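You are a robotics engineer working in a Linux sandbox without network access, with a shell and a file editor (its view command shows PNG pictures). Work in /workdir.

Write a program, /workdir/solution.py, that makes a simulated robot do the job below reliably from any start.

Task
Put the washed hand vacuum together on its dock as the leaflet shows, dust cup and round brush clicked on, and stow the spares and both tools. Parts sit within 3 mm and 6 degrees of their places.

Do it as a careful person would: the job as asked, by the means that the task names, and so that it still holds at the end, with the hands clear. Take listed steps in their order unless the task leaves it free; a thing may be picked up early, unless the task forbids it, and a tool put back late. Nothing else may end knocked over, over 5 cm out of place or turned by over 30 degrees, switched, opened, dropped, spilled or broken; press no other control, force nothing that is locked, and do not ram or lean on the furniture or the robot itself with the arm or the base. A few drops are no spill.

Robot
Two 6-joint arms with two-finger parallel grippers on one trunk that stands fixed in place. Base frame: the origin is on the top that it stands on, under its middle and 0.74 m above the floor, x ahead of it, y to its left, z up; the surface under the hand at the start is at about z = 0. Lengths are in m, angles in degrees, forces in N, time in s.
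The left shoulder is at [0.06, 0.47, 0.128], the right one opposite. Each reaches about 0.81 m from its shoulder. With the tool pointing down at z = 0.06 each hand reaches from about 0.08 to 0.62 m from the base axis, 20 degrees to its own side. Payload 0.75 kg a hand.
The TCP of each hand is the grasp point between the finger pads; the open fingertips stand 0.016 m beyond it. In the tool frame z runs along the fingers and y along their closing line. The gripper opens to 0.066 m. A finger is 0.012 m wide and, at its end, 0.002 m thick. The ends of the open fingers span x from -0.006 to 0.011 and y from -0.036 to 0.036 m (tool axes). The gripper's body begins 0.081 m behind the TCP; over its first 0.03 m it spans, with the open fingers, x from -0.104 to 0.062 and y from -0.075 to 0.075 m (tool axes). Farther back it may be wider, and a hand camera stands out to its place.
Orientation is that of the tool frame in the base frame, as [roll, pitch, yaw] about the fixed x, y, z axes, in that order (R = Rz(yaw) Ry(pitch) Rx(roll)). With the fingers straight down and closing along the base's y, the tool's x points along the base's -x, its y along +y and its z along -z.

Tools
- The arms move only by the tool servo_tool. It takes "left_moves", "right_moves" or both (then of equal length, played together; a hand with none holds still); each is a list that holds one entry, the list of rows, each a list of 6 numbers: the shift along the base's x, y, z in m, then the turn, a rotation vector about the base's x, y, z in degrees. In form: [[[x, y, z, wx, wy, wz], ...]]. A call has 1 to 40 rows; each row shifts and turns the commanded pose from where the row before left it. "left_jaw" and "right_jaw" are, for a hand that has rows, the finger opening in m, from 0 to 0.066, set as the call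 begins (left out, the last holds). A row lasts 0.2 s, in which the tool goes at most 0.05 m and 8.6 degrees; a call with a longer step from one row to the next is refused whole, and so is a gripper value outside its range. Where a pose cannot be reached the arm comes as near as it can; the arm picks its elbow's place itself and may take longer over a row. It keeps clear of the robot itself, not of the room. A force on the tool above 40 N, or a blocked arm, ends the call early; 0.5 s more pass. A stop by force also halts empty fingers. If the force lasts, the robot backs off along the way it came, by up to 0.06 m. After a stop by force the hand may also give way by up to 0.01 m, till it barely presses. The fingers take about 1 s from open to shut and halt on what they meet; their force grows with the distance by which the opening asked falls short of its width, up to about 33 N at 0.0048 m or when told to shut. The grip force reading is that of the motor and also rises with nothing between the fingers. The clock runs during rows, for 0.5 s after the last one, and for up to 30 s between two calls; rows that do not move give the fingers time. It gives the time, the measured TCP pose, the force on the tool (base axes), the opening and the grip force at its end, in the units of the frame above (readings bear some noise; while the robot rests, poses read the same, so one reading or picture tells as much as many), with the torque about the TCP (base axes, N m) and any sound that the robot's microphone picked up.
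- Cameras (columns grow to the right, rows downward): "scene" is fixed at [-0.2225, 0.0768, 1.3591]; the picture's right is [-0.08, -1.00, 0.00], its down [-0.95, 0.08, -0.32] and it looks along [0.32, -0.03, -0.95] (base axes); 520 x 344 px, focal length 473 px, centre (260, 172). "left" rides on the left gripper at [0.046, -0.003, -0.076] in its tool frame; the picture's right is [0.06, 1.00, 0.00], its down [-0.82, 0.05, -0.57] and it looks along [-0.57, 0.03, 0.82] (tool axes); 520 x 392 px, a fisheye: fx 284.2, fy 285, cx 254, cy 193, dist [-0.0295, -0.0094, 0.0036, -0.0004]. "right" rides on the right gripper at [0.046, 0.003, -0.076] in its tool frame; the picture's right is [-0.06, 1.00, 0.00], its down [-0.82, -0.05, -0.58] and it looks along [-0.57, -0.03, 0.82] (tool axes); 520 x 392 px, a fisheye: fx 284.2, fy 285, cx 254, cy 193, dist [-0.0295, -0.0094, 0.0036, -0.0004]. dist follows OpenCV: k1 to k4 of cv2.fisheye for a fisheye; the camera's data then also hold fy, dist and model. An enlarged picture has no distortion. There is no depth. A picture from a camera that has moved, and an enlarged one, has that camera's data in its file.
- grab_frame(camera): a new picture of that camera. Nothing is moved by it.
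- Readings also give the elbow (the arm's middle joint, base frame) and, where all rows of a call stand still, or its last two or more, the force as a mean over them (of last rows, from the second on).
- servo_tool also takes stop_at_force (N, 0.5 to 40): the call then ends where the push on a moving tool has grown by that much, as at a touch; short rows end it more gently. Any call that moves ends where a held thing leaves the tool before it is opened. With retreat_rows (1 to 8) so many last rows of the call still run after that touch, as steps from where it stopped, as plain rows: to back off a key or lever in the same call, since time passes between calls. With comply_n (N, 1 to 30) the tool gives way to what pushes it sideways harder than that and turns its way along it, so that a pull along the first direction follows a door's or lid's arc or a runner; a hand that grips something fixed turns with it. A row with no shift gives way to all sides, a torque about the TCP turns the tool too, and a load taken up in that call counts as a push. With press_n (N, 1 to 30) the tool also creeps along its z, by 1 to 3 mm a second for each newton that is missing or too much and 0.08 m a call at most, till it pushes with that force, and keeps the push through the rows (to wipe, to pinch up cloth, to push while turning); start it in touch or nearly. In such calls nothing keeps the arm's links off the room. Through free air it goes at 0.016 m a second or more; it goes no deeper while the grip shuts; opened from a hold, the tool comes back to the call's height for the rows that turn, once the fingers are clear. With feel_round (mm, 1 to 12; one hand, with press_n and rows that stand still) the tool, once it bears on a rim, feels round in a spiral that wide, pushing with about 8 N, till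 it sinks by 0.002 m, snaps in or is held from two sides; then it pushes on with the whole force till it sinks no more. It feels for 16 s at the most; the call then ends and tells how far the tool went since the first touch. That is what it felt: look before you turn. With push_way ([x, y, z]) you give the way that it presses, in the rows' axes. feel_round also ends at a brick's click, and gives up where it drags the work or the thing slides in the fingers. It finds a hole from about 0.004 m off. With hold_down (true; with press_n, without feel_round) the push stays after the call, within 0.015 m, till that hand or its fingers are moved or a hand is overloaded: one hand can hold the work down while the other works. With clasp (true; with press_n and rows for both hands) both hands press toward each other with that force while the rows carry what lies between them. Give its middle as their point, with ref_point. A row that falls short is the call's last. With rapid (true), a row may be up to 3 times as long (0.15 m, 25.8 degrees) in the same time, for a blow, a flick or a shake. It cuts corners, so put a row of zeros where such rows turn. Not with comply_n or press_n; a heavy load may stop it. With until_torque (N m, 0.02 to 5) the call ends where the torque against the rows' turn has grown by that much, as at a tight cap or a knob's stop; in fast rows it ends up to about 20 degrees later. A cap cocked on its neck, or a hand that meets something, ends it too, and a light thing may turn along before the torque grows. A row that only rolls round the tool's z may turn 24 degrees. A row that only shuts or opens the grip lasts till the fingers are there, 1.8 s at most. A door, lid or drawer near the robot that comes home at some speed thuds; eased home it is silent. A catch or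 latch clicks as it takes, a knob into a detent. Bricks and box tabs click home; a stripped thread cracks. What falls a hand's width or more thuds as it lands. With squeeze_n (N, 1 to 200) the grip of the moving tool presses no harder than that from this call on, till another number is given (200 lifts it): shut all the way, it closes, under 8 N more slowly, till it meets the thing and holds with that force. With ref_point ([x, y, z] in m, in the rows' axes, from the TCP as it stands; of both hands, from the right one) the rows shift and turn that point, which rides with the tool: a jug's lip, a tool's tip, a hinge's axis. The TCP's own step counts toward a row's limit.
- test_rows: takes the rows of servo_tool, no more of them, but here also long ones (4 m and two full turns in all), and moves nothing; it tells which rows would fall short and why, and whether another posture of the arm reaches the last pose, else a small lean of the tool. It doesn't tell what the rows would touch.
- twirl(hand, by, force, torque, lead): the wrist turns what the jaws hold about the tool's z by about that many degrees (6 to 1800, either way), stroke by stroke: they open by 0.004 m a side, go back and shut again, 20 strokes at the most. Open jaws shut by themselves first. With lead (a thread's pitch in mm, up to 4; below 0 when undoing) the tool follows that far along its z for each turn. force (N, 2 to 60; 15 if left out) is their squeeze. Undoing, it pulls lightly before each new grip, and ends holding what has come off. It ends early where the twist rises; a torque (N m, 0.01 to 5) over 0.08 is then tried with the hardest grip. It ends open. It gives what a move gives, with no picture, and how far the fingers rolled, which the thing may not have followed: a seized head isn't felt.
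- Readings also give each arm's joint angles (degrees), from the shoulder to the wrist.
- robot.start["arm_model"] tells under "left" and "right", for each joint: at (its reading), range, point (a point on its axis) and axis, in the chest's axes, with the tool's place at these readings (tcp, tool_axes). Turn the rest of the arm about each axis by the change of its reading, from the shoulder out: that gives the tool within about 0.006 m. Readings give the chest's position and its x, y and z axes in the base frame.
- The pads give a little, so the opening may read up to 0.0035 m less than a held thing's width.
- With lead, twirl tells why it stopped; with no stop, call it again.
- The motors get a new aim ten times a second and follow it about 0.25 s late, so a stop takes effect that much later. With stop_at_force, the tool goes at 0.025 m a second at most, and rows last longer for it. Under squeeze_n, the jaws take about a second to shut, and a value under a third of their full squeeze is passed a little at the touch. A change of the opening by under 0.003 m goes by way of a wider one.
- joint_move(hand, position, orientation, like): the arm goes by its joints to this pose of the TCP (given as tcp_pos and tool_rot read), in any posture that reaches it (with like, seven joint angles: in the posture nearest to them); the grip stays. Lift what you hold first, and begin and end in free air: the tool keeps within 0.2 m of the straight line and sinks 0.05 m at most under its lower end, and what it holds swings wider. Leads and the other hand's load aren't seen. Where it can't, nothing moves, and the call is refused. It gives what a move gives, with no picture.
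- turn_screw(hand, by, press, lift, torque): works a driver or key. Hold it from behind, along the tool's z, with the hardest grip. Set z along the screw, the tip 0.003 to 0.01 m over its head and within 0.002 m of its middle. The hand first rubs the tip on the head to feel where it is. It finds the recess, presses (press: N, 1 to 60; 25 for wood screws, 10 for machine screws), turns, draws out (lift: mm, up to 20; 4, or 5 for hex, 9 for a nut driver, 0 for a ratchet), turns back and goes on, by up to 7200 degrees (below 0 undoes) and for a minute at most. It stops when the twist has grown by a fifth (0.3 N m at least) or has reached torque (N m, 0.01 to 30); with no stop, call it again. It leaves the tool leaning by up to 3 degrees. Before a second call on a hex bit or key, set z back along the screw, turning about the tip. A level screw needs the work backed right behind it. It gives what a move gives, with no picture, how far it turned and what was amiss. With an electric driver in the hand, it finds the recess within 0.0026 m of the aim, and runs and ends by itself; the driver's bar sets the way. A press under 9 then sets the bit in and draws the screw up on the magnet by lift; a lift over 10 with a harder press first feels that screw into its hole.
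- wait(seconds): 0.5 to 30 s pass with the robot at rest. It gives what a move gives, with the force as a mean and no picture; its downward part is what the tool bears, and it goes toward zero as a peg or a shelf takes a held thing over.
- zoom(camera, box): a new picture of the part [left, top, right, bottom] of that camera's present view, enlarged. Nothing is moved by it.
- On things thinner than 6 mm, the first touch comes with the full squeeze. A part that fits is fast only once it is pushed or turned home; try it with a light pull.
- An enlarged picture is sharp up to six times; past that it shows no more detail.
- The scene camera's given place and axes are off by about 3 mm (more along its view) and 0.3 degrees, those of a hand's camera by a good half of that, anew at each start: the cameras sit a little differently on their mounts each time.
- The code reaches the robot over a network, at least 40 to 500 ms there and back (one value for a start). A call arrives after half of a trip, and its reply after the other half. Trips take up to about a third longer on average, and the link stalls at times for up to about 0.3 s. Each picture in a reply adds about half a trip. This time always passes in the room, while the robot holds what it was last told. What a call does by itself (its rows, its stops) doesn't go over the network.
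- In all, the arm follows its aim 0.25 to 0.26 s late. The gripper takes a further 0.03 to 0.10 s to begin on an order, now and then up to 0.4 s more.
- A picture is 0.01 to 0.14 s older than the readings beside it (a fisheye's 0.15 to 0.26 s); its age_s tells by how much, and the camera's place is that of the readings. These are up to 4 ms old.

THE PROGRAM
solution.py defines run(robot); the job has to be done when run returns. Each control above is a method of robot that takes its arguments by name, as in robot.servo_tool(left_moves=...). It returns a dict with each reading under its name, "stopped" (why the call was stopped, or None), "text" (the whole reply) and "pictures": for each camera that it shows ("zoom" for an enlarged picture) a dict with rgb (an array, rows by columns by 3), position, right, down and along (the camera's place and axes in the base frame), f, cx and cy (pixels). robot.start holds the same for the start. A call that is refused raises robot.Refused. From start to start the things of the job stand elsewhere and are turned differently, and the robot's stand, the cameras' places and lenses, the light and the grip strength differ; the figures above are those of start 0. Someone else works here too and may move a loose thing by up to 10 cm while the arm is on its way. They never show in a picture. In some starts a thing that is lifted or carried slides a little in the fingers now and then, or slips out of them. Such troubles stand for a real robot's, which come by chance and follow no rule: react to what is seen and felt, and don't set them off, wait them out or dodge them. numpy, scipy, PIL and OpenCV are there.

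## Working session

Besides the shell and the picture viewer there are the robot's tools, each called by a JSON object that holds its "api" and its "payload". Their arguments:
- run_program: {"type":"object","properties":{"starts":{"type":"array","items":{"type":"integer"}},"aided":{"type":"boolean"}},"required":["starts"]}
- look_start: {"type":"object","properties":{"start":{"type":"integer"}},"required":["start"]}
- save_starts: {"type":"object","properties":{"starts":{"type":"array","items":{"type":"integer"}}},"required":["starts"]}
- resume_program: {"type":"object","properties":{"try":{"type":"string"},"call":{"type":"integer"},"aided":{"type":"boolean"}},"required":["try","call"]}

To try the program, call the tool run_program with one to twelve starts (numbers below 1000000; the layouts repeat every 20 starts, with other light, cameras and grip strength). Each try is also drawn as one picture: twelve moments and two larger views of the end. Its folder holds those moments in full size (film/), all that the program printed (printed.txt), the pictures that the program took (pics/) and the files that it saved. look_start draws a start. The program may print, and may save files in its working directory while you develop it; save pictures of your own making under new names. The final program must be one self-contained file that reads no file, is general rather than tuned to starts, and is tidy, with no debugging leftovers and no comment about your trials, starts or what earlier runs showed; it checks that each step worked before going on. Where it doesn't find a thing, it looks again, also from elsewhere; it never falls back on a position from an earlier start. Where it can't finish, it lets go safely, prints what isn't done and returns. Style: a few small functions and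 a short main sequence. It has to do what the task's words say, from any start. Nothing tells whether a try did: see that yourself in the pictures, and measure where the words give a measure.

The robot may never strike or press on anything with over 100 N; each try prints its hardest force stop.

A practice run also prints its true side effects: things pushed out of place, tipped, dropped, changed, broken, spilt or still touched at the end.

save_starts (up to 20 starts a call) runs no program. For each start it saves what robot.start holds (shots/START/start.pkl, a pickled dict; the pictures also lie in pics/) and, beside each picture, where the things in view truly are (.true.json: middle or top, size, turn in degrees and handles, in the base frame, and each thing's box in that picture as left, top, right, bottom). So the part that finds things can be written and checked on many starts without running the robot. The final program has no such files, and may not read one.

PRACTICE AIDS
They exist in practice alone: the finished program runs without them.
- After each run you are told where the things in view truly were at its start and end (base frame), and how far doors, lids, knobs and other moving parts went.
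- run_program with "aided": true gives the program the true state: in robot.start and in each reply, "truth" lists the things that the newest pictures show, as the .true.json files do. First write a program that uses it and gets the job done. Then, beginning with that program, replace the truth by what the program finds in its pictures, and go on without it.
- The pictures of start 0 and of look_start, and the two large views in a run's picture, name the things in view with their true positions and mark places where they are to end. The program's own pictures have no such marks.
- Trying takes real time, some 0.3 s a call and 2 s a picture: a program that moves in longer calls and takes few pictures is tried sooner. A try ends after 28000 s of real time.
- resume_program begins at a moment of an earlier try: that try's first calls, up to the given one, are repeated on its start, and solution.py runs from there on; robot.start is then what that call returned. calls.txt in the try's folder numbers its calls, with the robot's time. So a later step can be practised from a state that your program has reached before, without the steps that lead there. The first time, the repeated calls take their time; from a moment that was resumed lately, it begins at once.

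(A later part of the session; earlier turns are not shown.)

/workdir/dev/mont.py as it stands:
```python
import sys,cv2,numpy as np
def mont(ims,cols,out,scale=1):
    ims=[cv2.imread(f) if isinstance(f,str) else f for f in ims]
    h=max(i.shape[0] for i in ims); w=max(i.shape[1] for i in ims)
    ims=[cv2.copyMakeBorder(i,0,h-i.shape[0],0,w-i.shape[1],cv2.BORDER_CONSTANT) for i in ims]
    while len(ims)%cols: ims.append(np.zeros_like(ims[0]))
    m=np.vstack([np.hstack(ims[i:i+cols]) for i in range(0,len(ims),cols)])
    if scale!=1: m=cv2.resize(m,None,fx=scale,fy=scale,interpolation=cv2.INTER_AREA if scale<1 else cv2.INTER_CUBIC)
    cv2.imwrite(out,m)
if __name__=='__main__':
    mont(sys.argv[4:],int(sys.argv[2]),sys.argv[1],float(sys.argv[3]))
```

```bash
cd /workdir; cut -c1-150 runs/006_start7/printed.txt; python3 dev/mont.py /tmp/m.png 6 0.5 $(ls runs/006_start7/pics/*png | tail -32)
```

```text
0 [0.3315 0.05   0.2   ] [-0.0031  0.0026  0.0019] [-179.9, 0.1, -179.9] [-6.8, 9.7, -4.4] [57.2, 29.3, 0.0, 52.9, 0.1, 97.7, 57.3] 5.6
0 [0.333 0.05  0.2  ] [-0.0035  0.0017  0.0023] [-179.8, 0.1, -179.9] [-7.9, 10.9, -3.8] [57.2, 29.6, 0.0, 52.2, 0.0, 98.0, 57.2] 6.9
0 [0.3345 0.05   0.2   ] [-0.0039  0.0014  0.0025] [-179.9, 0.1, -179.9] [-6.8, 11.0, -5.2] [57.1, 29.9, 0.0, 51.7, 0.0, 98.3, 57.2] 8.0
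0 [0.336 0.05  0.2  ] [-0.0035  0.0011  0.0025] [-179.8, 0.1, -179.9] [-7.0, 10.8, -5.7] [56.9, 30.2, 0.0, 51.2, 0.0, 98.5, 57.0] 9.1
0 [0.3375 0.05   0.2   ] [-0.0032  0.0011  0.0029] [-179.8, 0.1, -179.9] [-8.1, 11.7, -5.7] [56.8, 30.5, 0.0, 50.6, 0.0, 98.7, 56.8] 10.2
0 [0.339 0.05  0.2  ] [-0.0042  0.0011  0.0031] [-179.8, 0.1, -179.9] [-6.6, 10.9, -6.7] [56.7, 30.6, 0.0, 50.4, 0.0, 98.8, 56.7] 11.4
0 [0.3405 0.05   0.2   ] [-0.0034  0.001   0.0034] [-179.8, 0.1, -180.0] [-8.2, 11.3, -4.7] [56.5, 30.9, 0.0, 49.8, 0.0, 99.1, 56.5] 12.6
0 [0.339 0.05  0.2  ] [-0.0017  0.0008  0.0034] [-179.7, 0.2, 180.0] [2.2, -3.7, 3.9] [56.5, 30.9, 0.0, 49.8, 0.0, 99.0, 56.5] 13.7
0 [0.3375 0.05   0.2   ] [-0.0002  0.0008  0.0019] [-179.8, 0.2, 180.0] [3.8, -4.5, 4.0] [56.5, 30.9, 0.0, 50.1, 0.0, 98.7, 56.5] 14.8
0 [0.336 0.05  0.2  ] [ 0.0011  0.0009 -0.0001] [-179.9, 0.1, -180.0] [5.1, -5.1, 4.9] [56.5, 30.9, 0.0, 50.5, 0.0, 98.5, 56.5] 15.9
0 [0.3345 0.05   0.2   ] [ 0.0011  0.0009 -0.003 ] [179.8, -0.1, -179.9] [3.6, -6.7, 4.0] [56.7, 30.9, 0.0, 51.0, 0.0, 98.3, 56.7] 17.0
0 [0.333 0.05  0.2  ] [ 0.001   0.0006 -0.0051] [179.6, -0.2, -179.9] [5.5, -7.7, 4.3] [56.8, 30.9, 0.0, 51.5, 0.0, 98.1, 56.9] 18.0
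0 [0.3315 0.05   0.2   ] [ 0.0014  0.0005 -0.0066] [179.5, -0.3, -179.9] [6.1, -8.7, 3.8] [57.0, 30.9, 0.0, 51.8, 0.0, 97.9, 57.0] 19.1
0 [0.33 0.05 0.2 ] [ 0.0015  0.0002 -0.007 ] [179.4, -0.3, -179.9] [6.3, -9.5, 3.7] [57.1, 30.8, 0.0, 52.0, 0.0, 97.9, 57.2] 20.2
0 [0.3285 0.05   0.2   ] [ 0.0017  0.     -0.01  ] [179.2, -0.5, -179.9] [7.0, -11.0, 4.5] [57.3, 30.8, 0.0, 52.6, 0.0, 97.6, 57.3] 21.3
0 [0.327 0.05  0.2  ] [ 0.0017  0.     -0.0113] [179.0, -0.6, -179.9] [7.5, -11.1, 4.8] [57.4, 30.8, 0.0, 53.0, 0.0, 97.5, 57.4] 22.4
0 [0.3255 0.05   0.2   ] [ 0.0013 -0.001  -0.0113] [179.0, -0.6, 180.0] [2.8, -6.0, 0.7] [57.6, 30.7, 0.0, 53.0, 0.0, 97.5, 57.6] 23.5
0 [0.324 0.05  0.2  ] [ 0.0014 -0.0011 -0.0123] [178.9, -0.7, -179.9] [8.4, -12.6, 4.5] [57.8, 30.7, 0.0, 53.3, 0.0, 97.4, 57.8] 24.6
0 [0.3225 0.05   0.2   ] [ 0.0022 -0.001  -0.0129] [178.8, -0.7, -180.0] [8.2, -11.7, 4.2] [57.9, 30.6, 0.0, 53.6, 0.0, 97.3, 57.9] 25.7
0 [0.321 0.05  0.2  ] [ 0.0014 -0.0013 -0.0126] [178.8, -0.7, -180.0] [7.4, -11.6, 3.8] [58.1, 30.3, 0.0, 54.0, 0.0, 97.1, 58.1] 26.8
0 [0.3195 0.05   0.2   ] [ 0.0007 -0.0007 -0.0132] [178.8, -0.7, -180.0] [7.3, -12.4, 3.5] [58.3, 29.9, 0.0, 54.8, 0.0, 96.8, 58.3] 28.0
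0 [0.321 0.05  0.2  ] [-0.0009 -0.0007 -0.013 ] [178.8, -0.7, -180.0] [1.6, -2.4, -1.9] [58.3, 29.8, 0.0, 54.8, 0.0, 96.8, 58.3] 29.1
0 [0.3225 0.05   0.2   ] [-0.0024 -0.0007 -0.0123] [178.8, -0.7, -180.0] [-1.1, 0.6, -2.2] [58.3, 29.8, 0.0, 54.8, 0.0, 96.8, 58.2] 30.2
0 [0.324 0.05  0.2  ] [-0.0026 -0.0004 -0.0105] [179.0, -0.6, -180.0] [-2.7, 4.5, -4.7] [58.2, 29.8, 0.0, 54.4, 0.0, 97.0, 58.1] 31.2
0 [0.3255 0.05   0.2   ] [-0.0032 -0.0002 -0.0093] [179.1, -0.5, -180.0] [-3.5, 4.7, -4.5] [58.0, 29.8, 0.0, 54.2, 0.0, 97.1, 57.9] 32.3
0 [0.327 0.05  0.2  ] [-0.0031  0.0004 -0.0082] [179.2, -0.4, 179.9] [-2.3, 5.4, -4.1] [57.9, 29.8, 0.0, 54.0, 0.0, 97.2, 57.8] 33.4
0 [0.3285 0.05   0.2   ] [-0.0024  0.0006 -0.0048] [179.5, -0.2, -180.0] [-4.2, 7.3, -4.5] [57.6, 29.8, 0.0, 53.3, 0.0, 97.5, 57.6] 34.6
0 [0.33 0.05 0.2 ] [-0.0022  0.0011 -0.003 ] [179.7, -0.1, 180.0] [-5.2, 8.2, -5.4] [57.4, 29.8, 0.0, 52.9, 0.0, 97.6, 57.4] 35.6
1 [0.33   0.0515 0.2   ] [-0.0019 -0.0003 -0.0028] [179.7, -0.1, 180.0] [0.8, -1.1, 1.0] [57.4, 29.8, 0.0, 52.9, 0.0, 97.6, 57.4] 36.7
1 [0.33  0.053 0.2  ] [-0.0007 -0.0011 -0.0038] [179.7, -0.1, 180.0] [4.2, -8.1, 4.0] [57.2, 29.8, 0.0, 53.1, 0.0, 97.4, 57.2] 37.9
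1 [0.33   0.0545 0.2   ] [-0.001  -0.0013 -0.0061] [179.4, -0.3, 180.0] [5.9, -8.6, 4.0] [57.2, 29.7, 0.0, 53.6, 0.0, 97.3, 57.2] 39.1
1 [0.33  0.056 0.2  ] [ 0.     -0.0016 -0.0076] [179.2, -0.4, -180.0] [5.9, -9.8, 4.3] [57.0, 29.7, 0.0, 54.0, 0.0, 97.2, 57.0] 40.2
1 [0.33   0.0575 0.2   ] [ 0.0001 -0.0016 -0.0117] [178.9, -0.6, -180.0] [7.7, -11.7, 3.8] [56.9, 29.7, 0.0, 54.8, 0.0, 96.8, 56.9] 41.3
1 [0.33  0.059 0.2  ] [-0.0005 -0.0019 -0.0128] [178.8, -0.7, -180.0] [7.9, -11.6, 4.9] [56.9, 29.4, 0.0, 55.5, 0.0, 96.5, 56.9] 42.4
1 [0.33   0.0605 0.2   ] [-0.0013 -0.0019 -0.0125] [178.8, -0.7, -180.0] [7.7, -12.0, 4.1] [56.9, 29.0, 0.0, 56.1, -0.1, 96.3, 56.9] 43.5
1 [0.33  0.059 0.2  ] [-0.0011 -0.0002 -0.0123] [178.8, -0.7, -180.0] [3.0, -5.7, 0.2] [56.8, 29.0, 0.0, 56.2, -0.1, 96.3, 56.8] 44.5
1 [0.33   0.0575 0.2   ] [-0.0011  0.0013 -0.012 ] [178.8, -0.7, -180.0] [-0.6, 2.4, -4.2] [56.8, 28.9, 0.0, 56.1, -0.1, 96.4, 56.8] 45.6
1 [0.33  0.056 0.2  ] [-0.0005  0.0019 -0.0084] [179.2, -0.4, -180.0] [-3.2, 5.3, -4.8] [56.8, 28.9, 0.0, 55.4, -0.1, 96.6, 56.8] 46.6
1 [0.33   0.0545 0.2   ] [-0.0004  0.0026 -0.0064] [179.4, -0.3, -179.9] [-3.4, 5.5, -5.4] [56.9, 28.9, 0.0, 55.1, -0.1, 96.7, 56.9] 47.7
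1 [0.33  0.053 0.2  ] [ 0.      0.003  -0.0023] [179.7, -0.1, -179.9] [-5.2, 7.3, -6.1] [56.9, 28.9, 0.0, 54.3, -0.1, 97.1, 57.0] 48.8
1 [0.33   0.0515 0.2   ] [-0.0004  0.0029  0.0005] [-180.0, 0.1, -179.9] [-6.5, 9.5, -4.3] [57.1, 29.0, 0.0, 53.7, -0.1, 97.3, 57.1] 49.9
1 [0.33 0.05 0.2 ] [-0.0012  0.0034  0.0019] [-179.8, 0.3, -179.9] [-6.6, 10.6, -5.0] [57.2, 29.0, 0.0, 53.4, -0.1, 97.3, 57.2] 51.0
1 [0.33   0.0485 0.2   ] [-0.0005  0.0036  0.003 ] [-179.7, 0.3, -179.9] [-6.2, 10.1, -4.6] [57.2, 29.3, 0.0, 52.6, -0.1, 97.7, 57.3] 52.1
1 [0.33  0.047 0.2  ] [-0.0012  0.0033  0.0031] [-179.8, 0.3, -179.9] [-7.3, 10.6, -5.4] [57.4, 29.7, 0.0, 52.0, -0.1, 98.1, 57.4] 53.2
1 [0.33   0.0455 0.2   ] [-0.0005  0.0037  0.0021] [-179.8, 0.3, -179.9] [-6.9, 11.4, -5.6] [57.4, 30.1, 0.0, 51.4, -0.1, 98.2, 57.4] 54.2
1 [0.33  0.044 0.2  ] [-0.0005  0.0039  0.0025] [-179.8, 0.3, -179.9] [-6.7, 10.9, -4.6] [57.5, 30.4, 0.0, 50.9, -0.1, 98.4, 57.5] 55.4
1 [0.33   0.0425 0.2   ] [-0.0009  0.0031  0.0021] [-179.8, 0.3, -180.0] [-7.0, 11.0, -5.4] [57.6, 30.9, 0.0, 50.1, -0.1, 98.7, 57.6] 56.4
1 [0.33  0.041 0.2  ] [-0.0003  0.0028  0.0024] [-179.7, 0.3, -180.0] [-7.1, 12.0, -5.7] [57.7, 31.4, 0.0, 49.2, -0.1, 99.1, 57.7] 57.5
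1 [0.33   0.0395 0.2   ] [-0.0007  0.0026  0.0022] [-179.8, 0.3, -180.0] [-6.3, 12.6, -6.3] [57.8, 31.8, 0.0, 48.5, -0.1, 99.4, 57.8] 58.8
1 [0.33  0.041 0.2  ] [-0.0007  0.0011  0.0021] [-179.8, 0.3, -180.0] [0.8, -1.0, 1.4] [57.9, 31.8, 0.0, 48.6, -0.1, 99.3, 57.8] 59.8
1 [0.33   0.0425 0.2   ] [-0.0008 -0.0001  0.0005] [-179.9, 0.2, -180.0] [3.3, -6.2, 4.8] [57.9, 31.8, 0.0, 48.9, -0.1, 99.1, 57.8] 60.9
1 [0.33  0.044 0.2  ] [-0.001  -0.0008 -0.0026] [179.8, 0.0, -180.0] [4.6, -7.4, 3.9] [57.8, 31.8, 0.0, 49.6, -0.1, 98.8, 57.8] 62.0
1 [0.33   0.0455 0.2   ] [-0.0012 -0.0011 -0.0062] [179.5, -0.2, -180.0] [5.2, -8.9, 4.3] [57.8, 31.7, 0.0, 50.3, -0.1, 98.6, 57.7] 63.0
1 [0.33  0.047 0.2  ] [-0.001  -0.0019 -0.0074] [179.3, -0.3, 180.0] [6.9, -9.6, 5.3] [57.7, 31.7, 0.0, 50.5, -0.1, 98.6, 57.6] 64.1
1 [0.33   0.0485 0.2   ] [-0.0009 -0.0018 -0.0112] [178.9, -0.6, 180.0] [7.2, -11.2, 4.7] [57.6, 31.7, 0.0, 51.4, -0.1, 98.2, 57.5] 65.2
1 [0.33 0.05 0.2 ] [-0.0006 -0.0016 -0.0133] [178.7, -0.7, -180.0] [7.5, -12.6, 3.3] [57.5, 31.5, 0.0, 52.0, -0.1, 98.0, 57.4] 66.3
2 [0.33   0.05   0.2015] [-0.0007 -0.0009 -0.0146] [178.5, -0.8, 180.0] [-1.2, 0.7, -4.2] [57.4, 31.5, 0.0, 52.0, -0.1, 98.2, 57.4] 67.4
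2 [0.33  0.05  0.203] [-0.0006 -0.0008 -0.0155] [178.6, -0.8, -180.0] [-1.0, -0.7, -4.1] [57.4, 31.5, 0.0, 52.0, -0.1, 98.2, 57.4] 68.5
2 [0.33   0.05   0.2045] [-0.0003 -0.0006 -0.0139] [178.7, -0.7, -180.0] [-1.9, 2.8, -4.1] [57.4, 31.4, 0.0, 51.4, -0.1, 98.7, 57.4] 69.6
2 [0.33  0.05  0.206] [-0.0004 -0.0008 -0.0127] [178.8, -0.6, 180.0] [-2.7, 3.8, -5.3] [57.4, 31.4, 0.0, 50.9, -0.1, 99.0, 57.4] 70.7
2 [0.33   0.05   0.2075] [-0.0003 -0.0003 -0.0138] [178.7, -0.7, -179.9] [-2.6, 2.2, -4.2] [57.4, 31.4, 0.0, 50.9, -0.1, 99.2, 57.4] 71.8
2 [0.33  0.05  0.209] [-0.0008  0.     -0.0138] [178.7, -0.7, -179.9] [-1.1, 3.5, -5.7] [57.4, 31.4, 0.0, 50.6, -0.1, 99.5, 57.4] 72.8
2 [0.33   0.05   0.2105] [-0.0007 -0.0001 -0.0117] [178.9, -0.6, -179.9] [-3.8, 5.6, -4.6] [57.4, 31.4, 0.0, 49.9, -0.1, 100.0, 57.4] 74.0
2 [0.33  0.05  0.209] [-0.0006 -0.0001 -0.0098] [178.9, -0.6, -179.9] [2.8, -4.8, 0.7] [57.4, 31.3, 0.0, 49.9, -0.1, 100.0, 57.4] 75.2
2 [0.33   0.05   0.2075] [ 0.0001 -0.0006 -0.0081] [179.2, -0.4, -179.9] [6.7, -10.4, 4.1] [57.4, 31.3, 0.0, 50.0, -0.1, 99.7, 57.4] 76.3
2 [0.33  0.05  0.206] [ 0.    -0.001 -0.008] [179.1, -0.4, -179.9] [7.0, -10.3, 4.1] [57.4, 31.3, 0.0, 50.3, -0.1, 99.4, 57.4] 77.4
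2 [0.33   0.05   0.2045] [-0.0001 -0.0011 -0.0092] [179.1, -0.4, -179.9] [6.6, -11.0, 4.5] [57.4, 31.2, 0.0, 50.8, -0.1, 98.9, 57.4] 78.5
2 [0.33  0.05  0.203] [-0.0001 -0.001  -0.0087] [179.1, -0.4, -179.9] [6.3, -11.5, 4.6] [57.4, 31.2, 0.0, 51.1, -0.1, 98.7, 57.4] 79.5
2 [0.33   0.05   0.2015] [-0.0001 -0.0007 -0.0105] [179.0, -0.5, -179.9] [7.1, -11.7, 4.0] [57.3, 31.1, 0.0, 51.8, -0.1, 98.2, 57.4] 80.6
2 [0.33 0.05 0.2 ] [ 0.0001 -0.0009 -0.0095] [179.1, -0.4, -179.9] [4.9, -9.3, 3.1] [57.3, 31.1, 0.0, 52.0, -0.1, 98.0, 57.4] 81.7
2 [0.33   0.05   0.1985] [ 0.0002 -0.0008 -0.0105] [179.0, -0.5, -179.9] [6.5, -11.1, 4.5] [57.3, 31.1, 0.0, 52.6, -0.1, 97.5, 57.4] 82.8
2 [0.33  0.05  0.197] [ 0.0003 -0.0009 -0.0115] [179.0, -0.5, -179.9] [6.9, -10.9, 3.6] [57.3, 31.0, 0.0, 53.0, -0.1, 97.1, 57.4] 83.8
2 [0.33   0.05   0.1955] [ 0.     -0.0009 -0.0111] [179.0, -0.5, -179.9] [7.5, -11.4, 4.1] [57.4, 31.0, 0.0, 53.4, -0.1, 96.8, 57.4] 84.9
2 [0.33  0.05  0.194] [ 0.0002 -0.0011 -0.0096] [179.1, -0.5, -179.9] [6.2, -10.5, 3.1] [57.4, 30.9, 0.0, 53.5, -0.1, 96.7, 57.4] 86.0
2 [0.33   0.05   0.1925] [ 0.     -0.0005 -0.0105] [178.9, -0.5, -179.9] [7.2, -10.7, 4.3] [57.4, 30.9, 0.0, 53.9, -0.1, 96.4, 57.4] 87.1
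2 [0.33  0.05  0.191] [-0.0002 -0.0005 -0.0119] [178.9, -0.6, -179.9] [7.2, -11.7, 3.0] [57.4, 30.9, 0.0, 54.6, -0.1, 95.8, 57.4] 88.2
2 [0.33   0.05   0.1895] [ 0.     -0.0007 -0.0104] [179.0, -0.5, -179.9] [6.2, -10.6, 3.0] [57.4, 30.8, 0.0, 54.6, -0.1, 95.7, 57.4] 89.3
2 [0.33  0.05  0.191] [-0.0001 -0.0007 -0.0118] [179.0, -0.5, -179.9] [2.0, -4.7, 0.0] [57.4, 30.8, 0.0, 54.6, -0.1, 95.7, 57.4] 90.3
2 [0.33   0.05   0.1925] [-0.0004  0.     -0.0129] [178.8, -0.6, -179.9] [1.7, -3.1, -1.7] [57.3, 30.8, 0.0, 54.6, -0.1, 95.9, 57.4] 91.5
2 [0.33  0.05  0.194] [-0.0013  0.0009 -0.0139] [178.6, -0.7, -179.9] [-0.7, 2.0, -4.3] [57.4, 30.7, 0.0, 54.6, -0.1, 96.3, 57.4] 92.6
2 [0.33   0.05   0.1955] [-0.0013  0.001  -0.0135] [178.6, -0.7, -179.9] [-1.1, 3.5, -4.8] [57.4, 30.7, 0.0, 54.3, -0.1, 96.6, 57.4] 93.7
2 [0.33  0.05  0.197] [-0.0009  0.0008 -0.0125] [178.8, -0.6, -179.9] [-1.9, 4.7, -4.6] [57.4, 30.7, 0.0, 53.8, -0.1, 96.9, 57.4] 94.7
2 [0.33   0.05   0.1985] [-0.0013  0.001  -0.012 ] [178.8, -0.6, -179.9] [-1.2, 4.7, -5.3] [57.4, 30.7, 0.0, 53.5, -0.1, 97.2, 57.4] 95.9
2 [0.33 0.05 0.2 ] [-0.0011  0.0008 -0.0125] [178.9, -0.6, -179.9] [-2.3, 4.1, -5.5] [57.4, 30.7, 0.0, 53.3, -0.1, 97.4, 57.4] 97.0
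65.32775497436523
88.18837094306946
```

View /tmp/m.png

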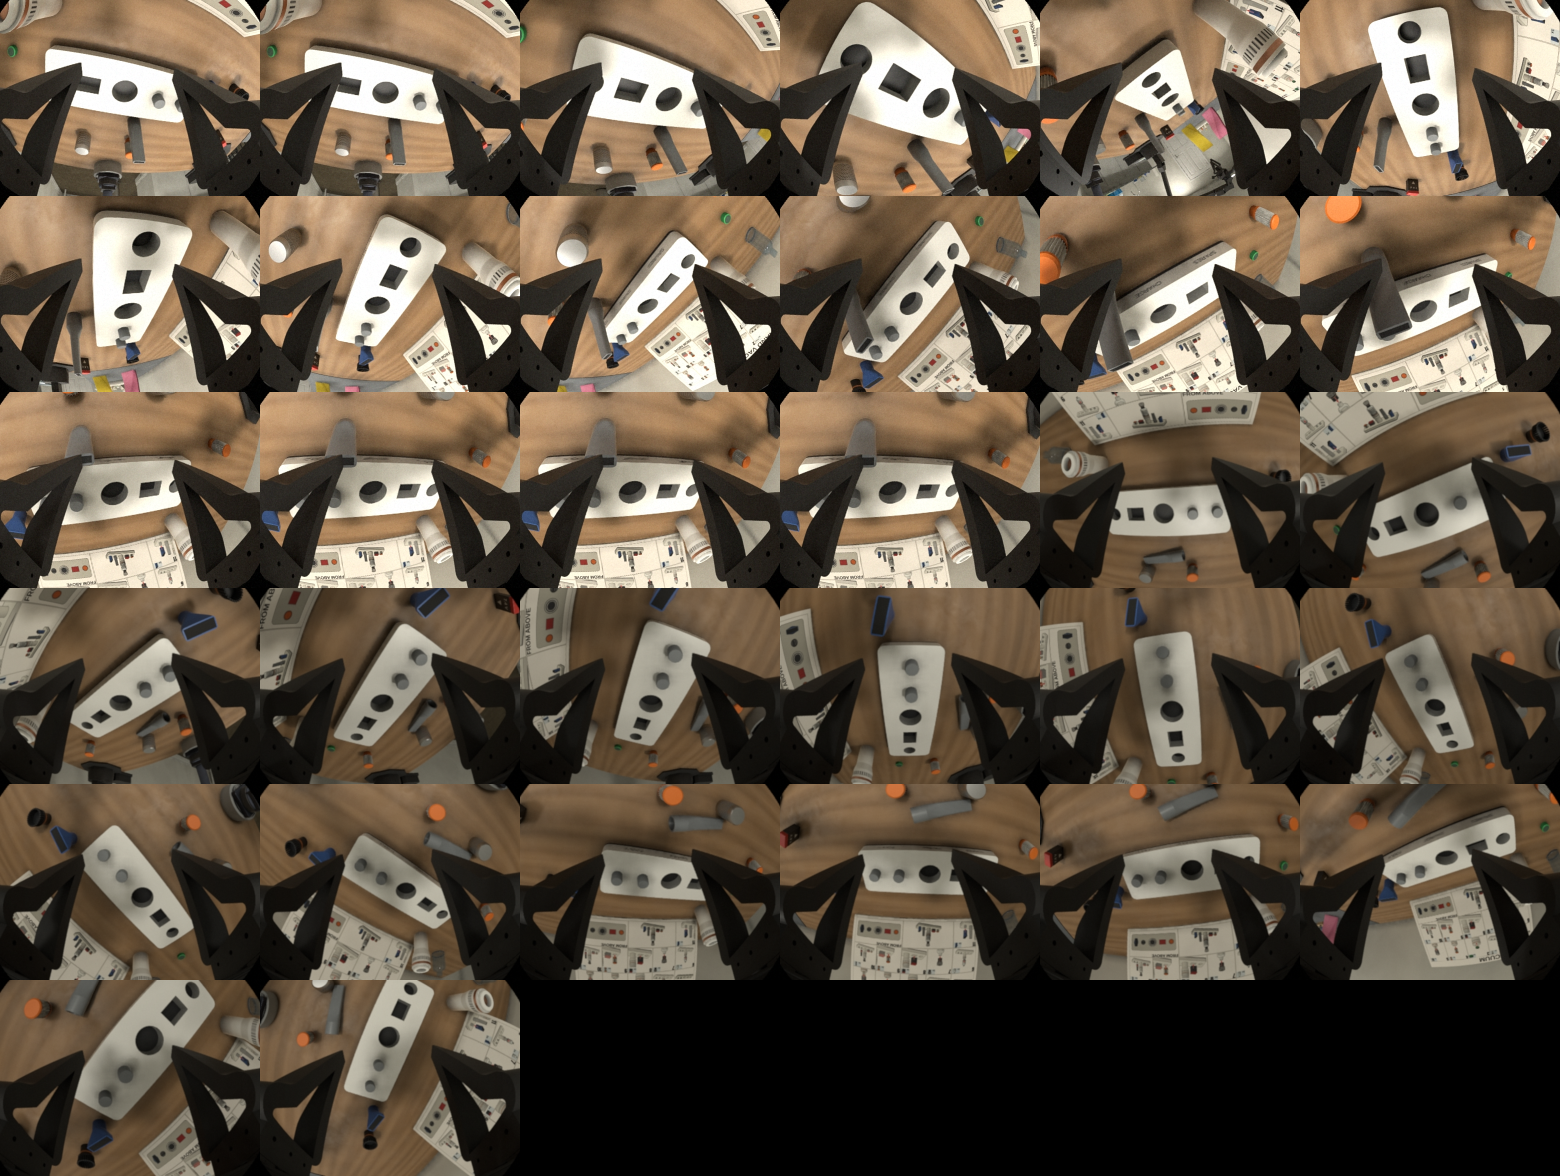

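```bash
cd /workdir; cat > dev/kin0.py <<'E'
import numpy as np
from scipy.spatial.transform import Rotation as Rot
def Rz(a): c,s=np.cos(a),np.sin(a); return np.array([[c,-s,0],[s,c,0],[0,0,1.]])
def Ry(a): c,s=np.cos(a),np.sin(a); return np.array([[c,0,s],[0,1.,0],[-s,0,c]])
SG={'left':-1,'right':1}
def qread(r,h):
    q=np.radians(np.delete(r[h+'_joint angles'],2)); q[[0,3,5]]*=SG[h]; return q
def sh(h): return np.array([0.06,-0.47*SG[h],0.128])
E=np.array([0.05955,0,0.3]); L2=0.3; L3=0.1998
def fk(h,q,jac=False):
    S=sh(h); R1=Rz(q[0]); R2=R1@Ry(q[1]); e=S+R2@E; R3=R2@Ry(q[2]); w=e+R3[:,2]*L2
    R4=R3@Rz(q[3]); R5=R4@Ry(q[4]); R=R5@Rz(q[5]); p=w+R[:,2]*L3
    if jac:
        ax=np.array([R1[:,2],R2[:,1],R3[:,1],R4[:,2],R5[:,1],R[:,2]]); pt=np.array([S,S,e,w,w,w])
        return np.vstack([np.cross(ax,p-pt).T,ax.T])
    return p,R
def ik(h,p,R):
    w=p-R[:,2]*L3-sh(h); q0=np.arctan2(w[1],w[0]); r=np.hypot(w[0],w[1]); d=np.hypot(r,w[2]); L1=np.linalg.norm(E); a=np.arctan2(E[0],E[2])
    q1=np.arctan2(r,w[2])-np.arccos((L1*L1+d*d-L2*L2)/(2*L1*d))-a
    q2=np.pi-np.arccos((L1*L1+L2*L2-d*d)/(2*L1*L2))+a
    M=(Rz(q0)@Ry(q1+q2)).T@R
    return np.array([q0,q1,q2,np.arctan2(M[1,2],M[0,2]),np.arccos(M[2,2]),np.arctan2(M[2,1],-M[2,0])])
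def read(r,h): return np.array(r[h+'_tcp_pos']),Rot.from_euler('xyz',r[h+'_tool_rot'],degrees=True).as_matrix()
E
cat > /tmp/a.py <<'E'
import sys; sys.path.insert(0,'/workdir/dev')
from util import *; from kin0 import *
np.set_printoptions(precision=2)
for st in (7,19):
  s,log=pickle.load(open(f'runs/006_start{st}/out.pkl','rb'))
  D=[];Tq=[];er=[]
  for i,l in enumerate(log):
    h=l['h'];r=l['r'];q=qread(r,h);p,R=read(r,h); er.append(fk(h,q)[0]-p)
    qc=ik(h,l['p'],l['R']); tau=fk(h,q,True).T@np.r_[r[h+'_wrist_force'],r[h+'_wrist_torque']]
    if 2<=i<86: D.append(np.degrees(ik(h,p,R)-qc));Tq.append(tau)
    if st==7 and i>=86 and i%2: print(i,h,np.degrees(q).round(),np.degrees(q-qc),tau,r['stopped'])
  D=np.array(D);Tq=np.array(Tq); print('fk err',np.mean(er,0)*1000,np.std(er,0)*1000)
  for j in range(6):
    k=np.polyfit(Tq[:,j],D[:,j],1); print(j,np.percentile(D[:,j],[5,95]),np.percentile(Tq[:,j],[5,95]),k,np.std(D[:,j]-np.polyval(k,Tq[:,j])))
print(log[100]['r']['text'][-700:])
E
python3 /tmp/a.py
```

```text
87 left [-48.  55.  14.  -0. 110. 122.] [10.52   nan   nan   nan   nan   nan] [-0.13 -0.1  -0.26 -0.06 -0.38  0.01] None
89 left [-53.  10. 108.  12.  39.  88.] [ 10.61 -15.52  38.59 -17.15 -50.33  30.09] [-0.29 -0.02 -2.72  0.03 -1.57 -0.03] None
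91 left [-52.  19.  80.   7.  80.  53.] [1.39  nan  nan  nan  nan  nan] [ 0.43  1.06  2.66 -0.03  1.53  0.03] None
93 left [-56.   6.  99.   7.  70.  13.] [ -6.06 -21.92  43.52  18.6  -46.98  15.29] [0.21 0.43 2.49 0.01 1.46 0.06] None
95 left [-78.  33.  63.  23. 104. -27.] [-10.85    nan    nan    nan    nan    nan] [ 0.64  0.97  2.6  -0.25  1.66  0.02] None
97 left [-75.  51.  37.  16. 115. -60.] [-9.69  1.96 13.17 29.38 -1.14 22.69] [ 0.47  1.21  2.53 -0.05  2.23 -0.03] None
99 left [-71.  57.  15.   8. 125. -72.] [ -6.54  19.88 -28.52  21.59  36.37  40.38] [-0.23 -9.84 -4.79  0.07  0.32  0.1 ] None
101 left [-71.  58.  14.   8. 126. -72.] [-8.16   nan   nan   nan   nan   nan] [ 0.17 -8.37 -3.38  0.23  1.48  0.04] None
103 right [  57.   31.   48.  -20.   80. -116.] [-0.3   1.39 -2.95  0.41  3.48 -1.06] [-1.11  1.56  3.39  0.03  2.67 -0.02] None
105 right [ 43.  37.  48.   4.  93. -94.] [-0.2   2.99 -3.72  0.17  3.54 -0.51] [ 0.28  1.7   2.33  0.    1.38 -0.04] None
107 right [ 48.  22.  72.  -1.  83. -59.] [-1.02  1.27 -0.05  0.12 -1.18 -5.18] [ 0.26 -0.59 -2.95  0.14 -2.11 -0.01] None
109 right [ 61.  44.  30. -13. 125. -27.] [-4.23   nan   nan   nan   nan   nan] [-1.08  1.33  2.56 -0.07  2.29 -0.06] None
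111 right [ 59.  41.  32.   3. 125.   9.] [-0.11   nan   nan   nan   nan   nan] [ 0.31  1.25  2.83  0.03  2.58 -0.  ] None
113 right [70.  6. 92. -1. 73. 57.] [  4.26 -10.41  16.71 -16.86  -8.59  -5.08] [ 0.12 -0.29 -2.7   0.05 -1.71 -0.03] None
115 right [ 67.  48.  18.   5. 119.  81.] [4.86  nan  nan  nan  nan  nan] [ 0.09  0.82  1.51 -0.05  1.83  0.01] None
117 right [ 59.  22.  75.  10.  69. 106.] [  0.37  -3.09   4.32 -14.01  12.49 -10.99] [-0.1  -0.06 -2.87  0.11 -2.15 -0.01] None
119 right [-26. -29. 106.   4.  88. -43.] [-18.37  -8.19   8.99   3.7  -16.   -36.27] [0.23 0.46 2.35 0.09 1.36 0.04] None
fk err [-0.08  0.   -0.13] [0.26 0.23 0.32]
0 [-0.29  0.15] [-0.45  0.46] [ 0.07 -0.08] 0.13407975817045503
1 [-1.18  1.27] [-1.45  2.21] [-0.24  0.37] 0.7501080993647656
2 [0.13 1.61] [-3.46  3.58] [0.17 0.87] 0.22950562665632604
3 [-0.02  0.15] [-0.18  0.18] [0.11 0.09] 0.04944911281023247
4 [-0.73 -0.12] [-2.66  2.52] [-0.07 -0.43] 0.15381464074136372
5 [-0.33  0.07] [-0.04  0.03] [ 2.09 -0.12] 0.12051990572402245
fk err [-0.13 -0.05 -0.09] [0.3  0.22 0.28]
0 [-0.3   0.14] [-0.45  0.5 ] [ 0.21 -0.08] 0.13028205522119626
1 [-0.96  1.49] [-1.31  1.96] [-0.28  0.63] 0.757452983688975
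2 [0.01 1.46] [-3.35  3.47] [0.18 0.74] 0.19724477570094776
3 [0.2  0.32] [-0.2   0.19] [-0.07  0.26] 0.03249064094727393
4 [-0.87 -0.09] [-2.56  2.27] [-0.14 -0.54] 0.1351399594704351
5 [-0.48 -0.03] [-0.04  0.03] [ 3.4  -0.28] 0.12051198048929185
s: [75.9, 60.9, 0.0, 15.0, -15.6, 125.2, 114.6]
left_elbow: [0.1309, 0.1882, 0.2221]
left hand out of reach, approached as far as the arm can: row 1 (row 1: joint 5 at its end (1 is at the shoulder); short by 0.02 m and 7.0 degrees)
right_tcp_pos: [0.3004, -0.5007, 0.3045]
right_tool_rot: [179.2, 0.0, 179.9]
right_wrist_force: [-0.7, 0.1, 0.1]
right_wrist_torque: [-0.01, 0.0, -0.01]
right_opening: 0.066
right_finger_force: 0.0
right_joint angles: [-7.9, -20.2, 0.0, 95.9, 0.8, 104.4, -7.7]
right_elbow: [0.013, -0.4631, 0.4301]
left joints allow a turn about the tool's z of: [290.0, -60.0]
chest position: [-0.0001, -0.0001, 0.128]
chest axes: [[1.0, 0.0, 0.0], [0.0, 1.0, 0.0], [0.0, 0.0, 1.0]]/workdir/dev/kin0.py:19: RuntimeWarning: invalid value encountered in arccos
  q1=np.arctan2(r,w[2])-np.arccos((L1*L1+d*d-L2*L2)/(2*L1*d))-a
/workdir/dev/kin0.py:20: RuntimeWarning: invalid value encountered in arccos
  q2=np.pi-np.arccos((L1*L1+L2*L2-d*d)/(2*L1*L2))+a
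```

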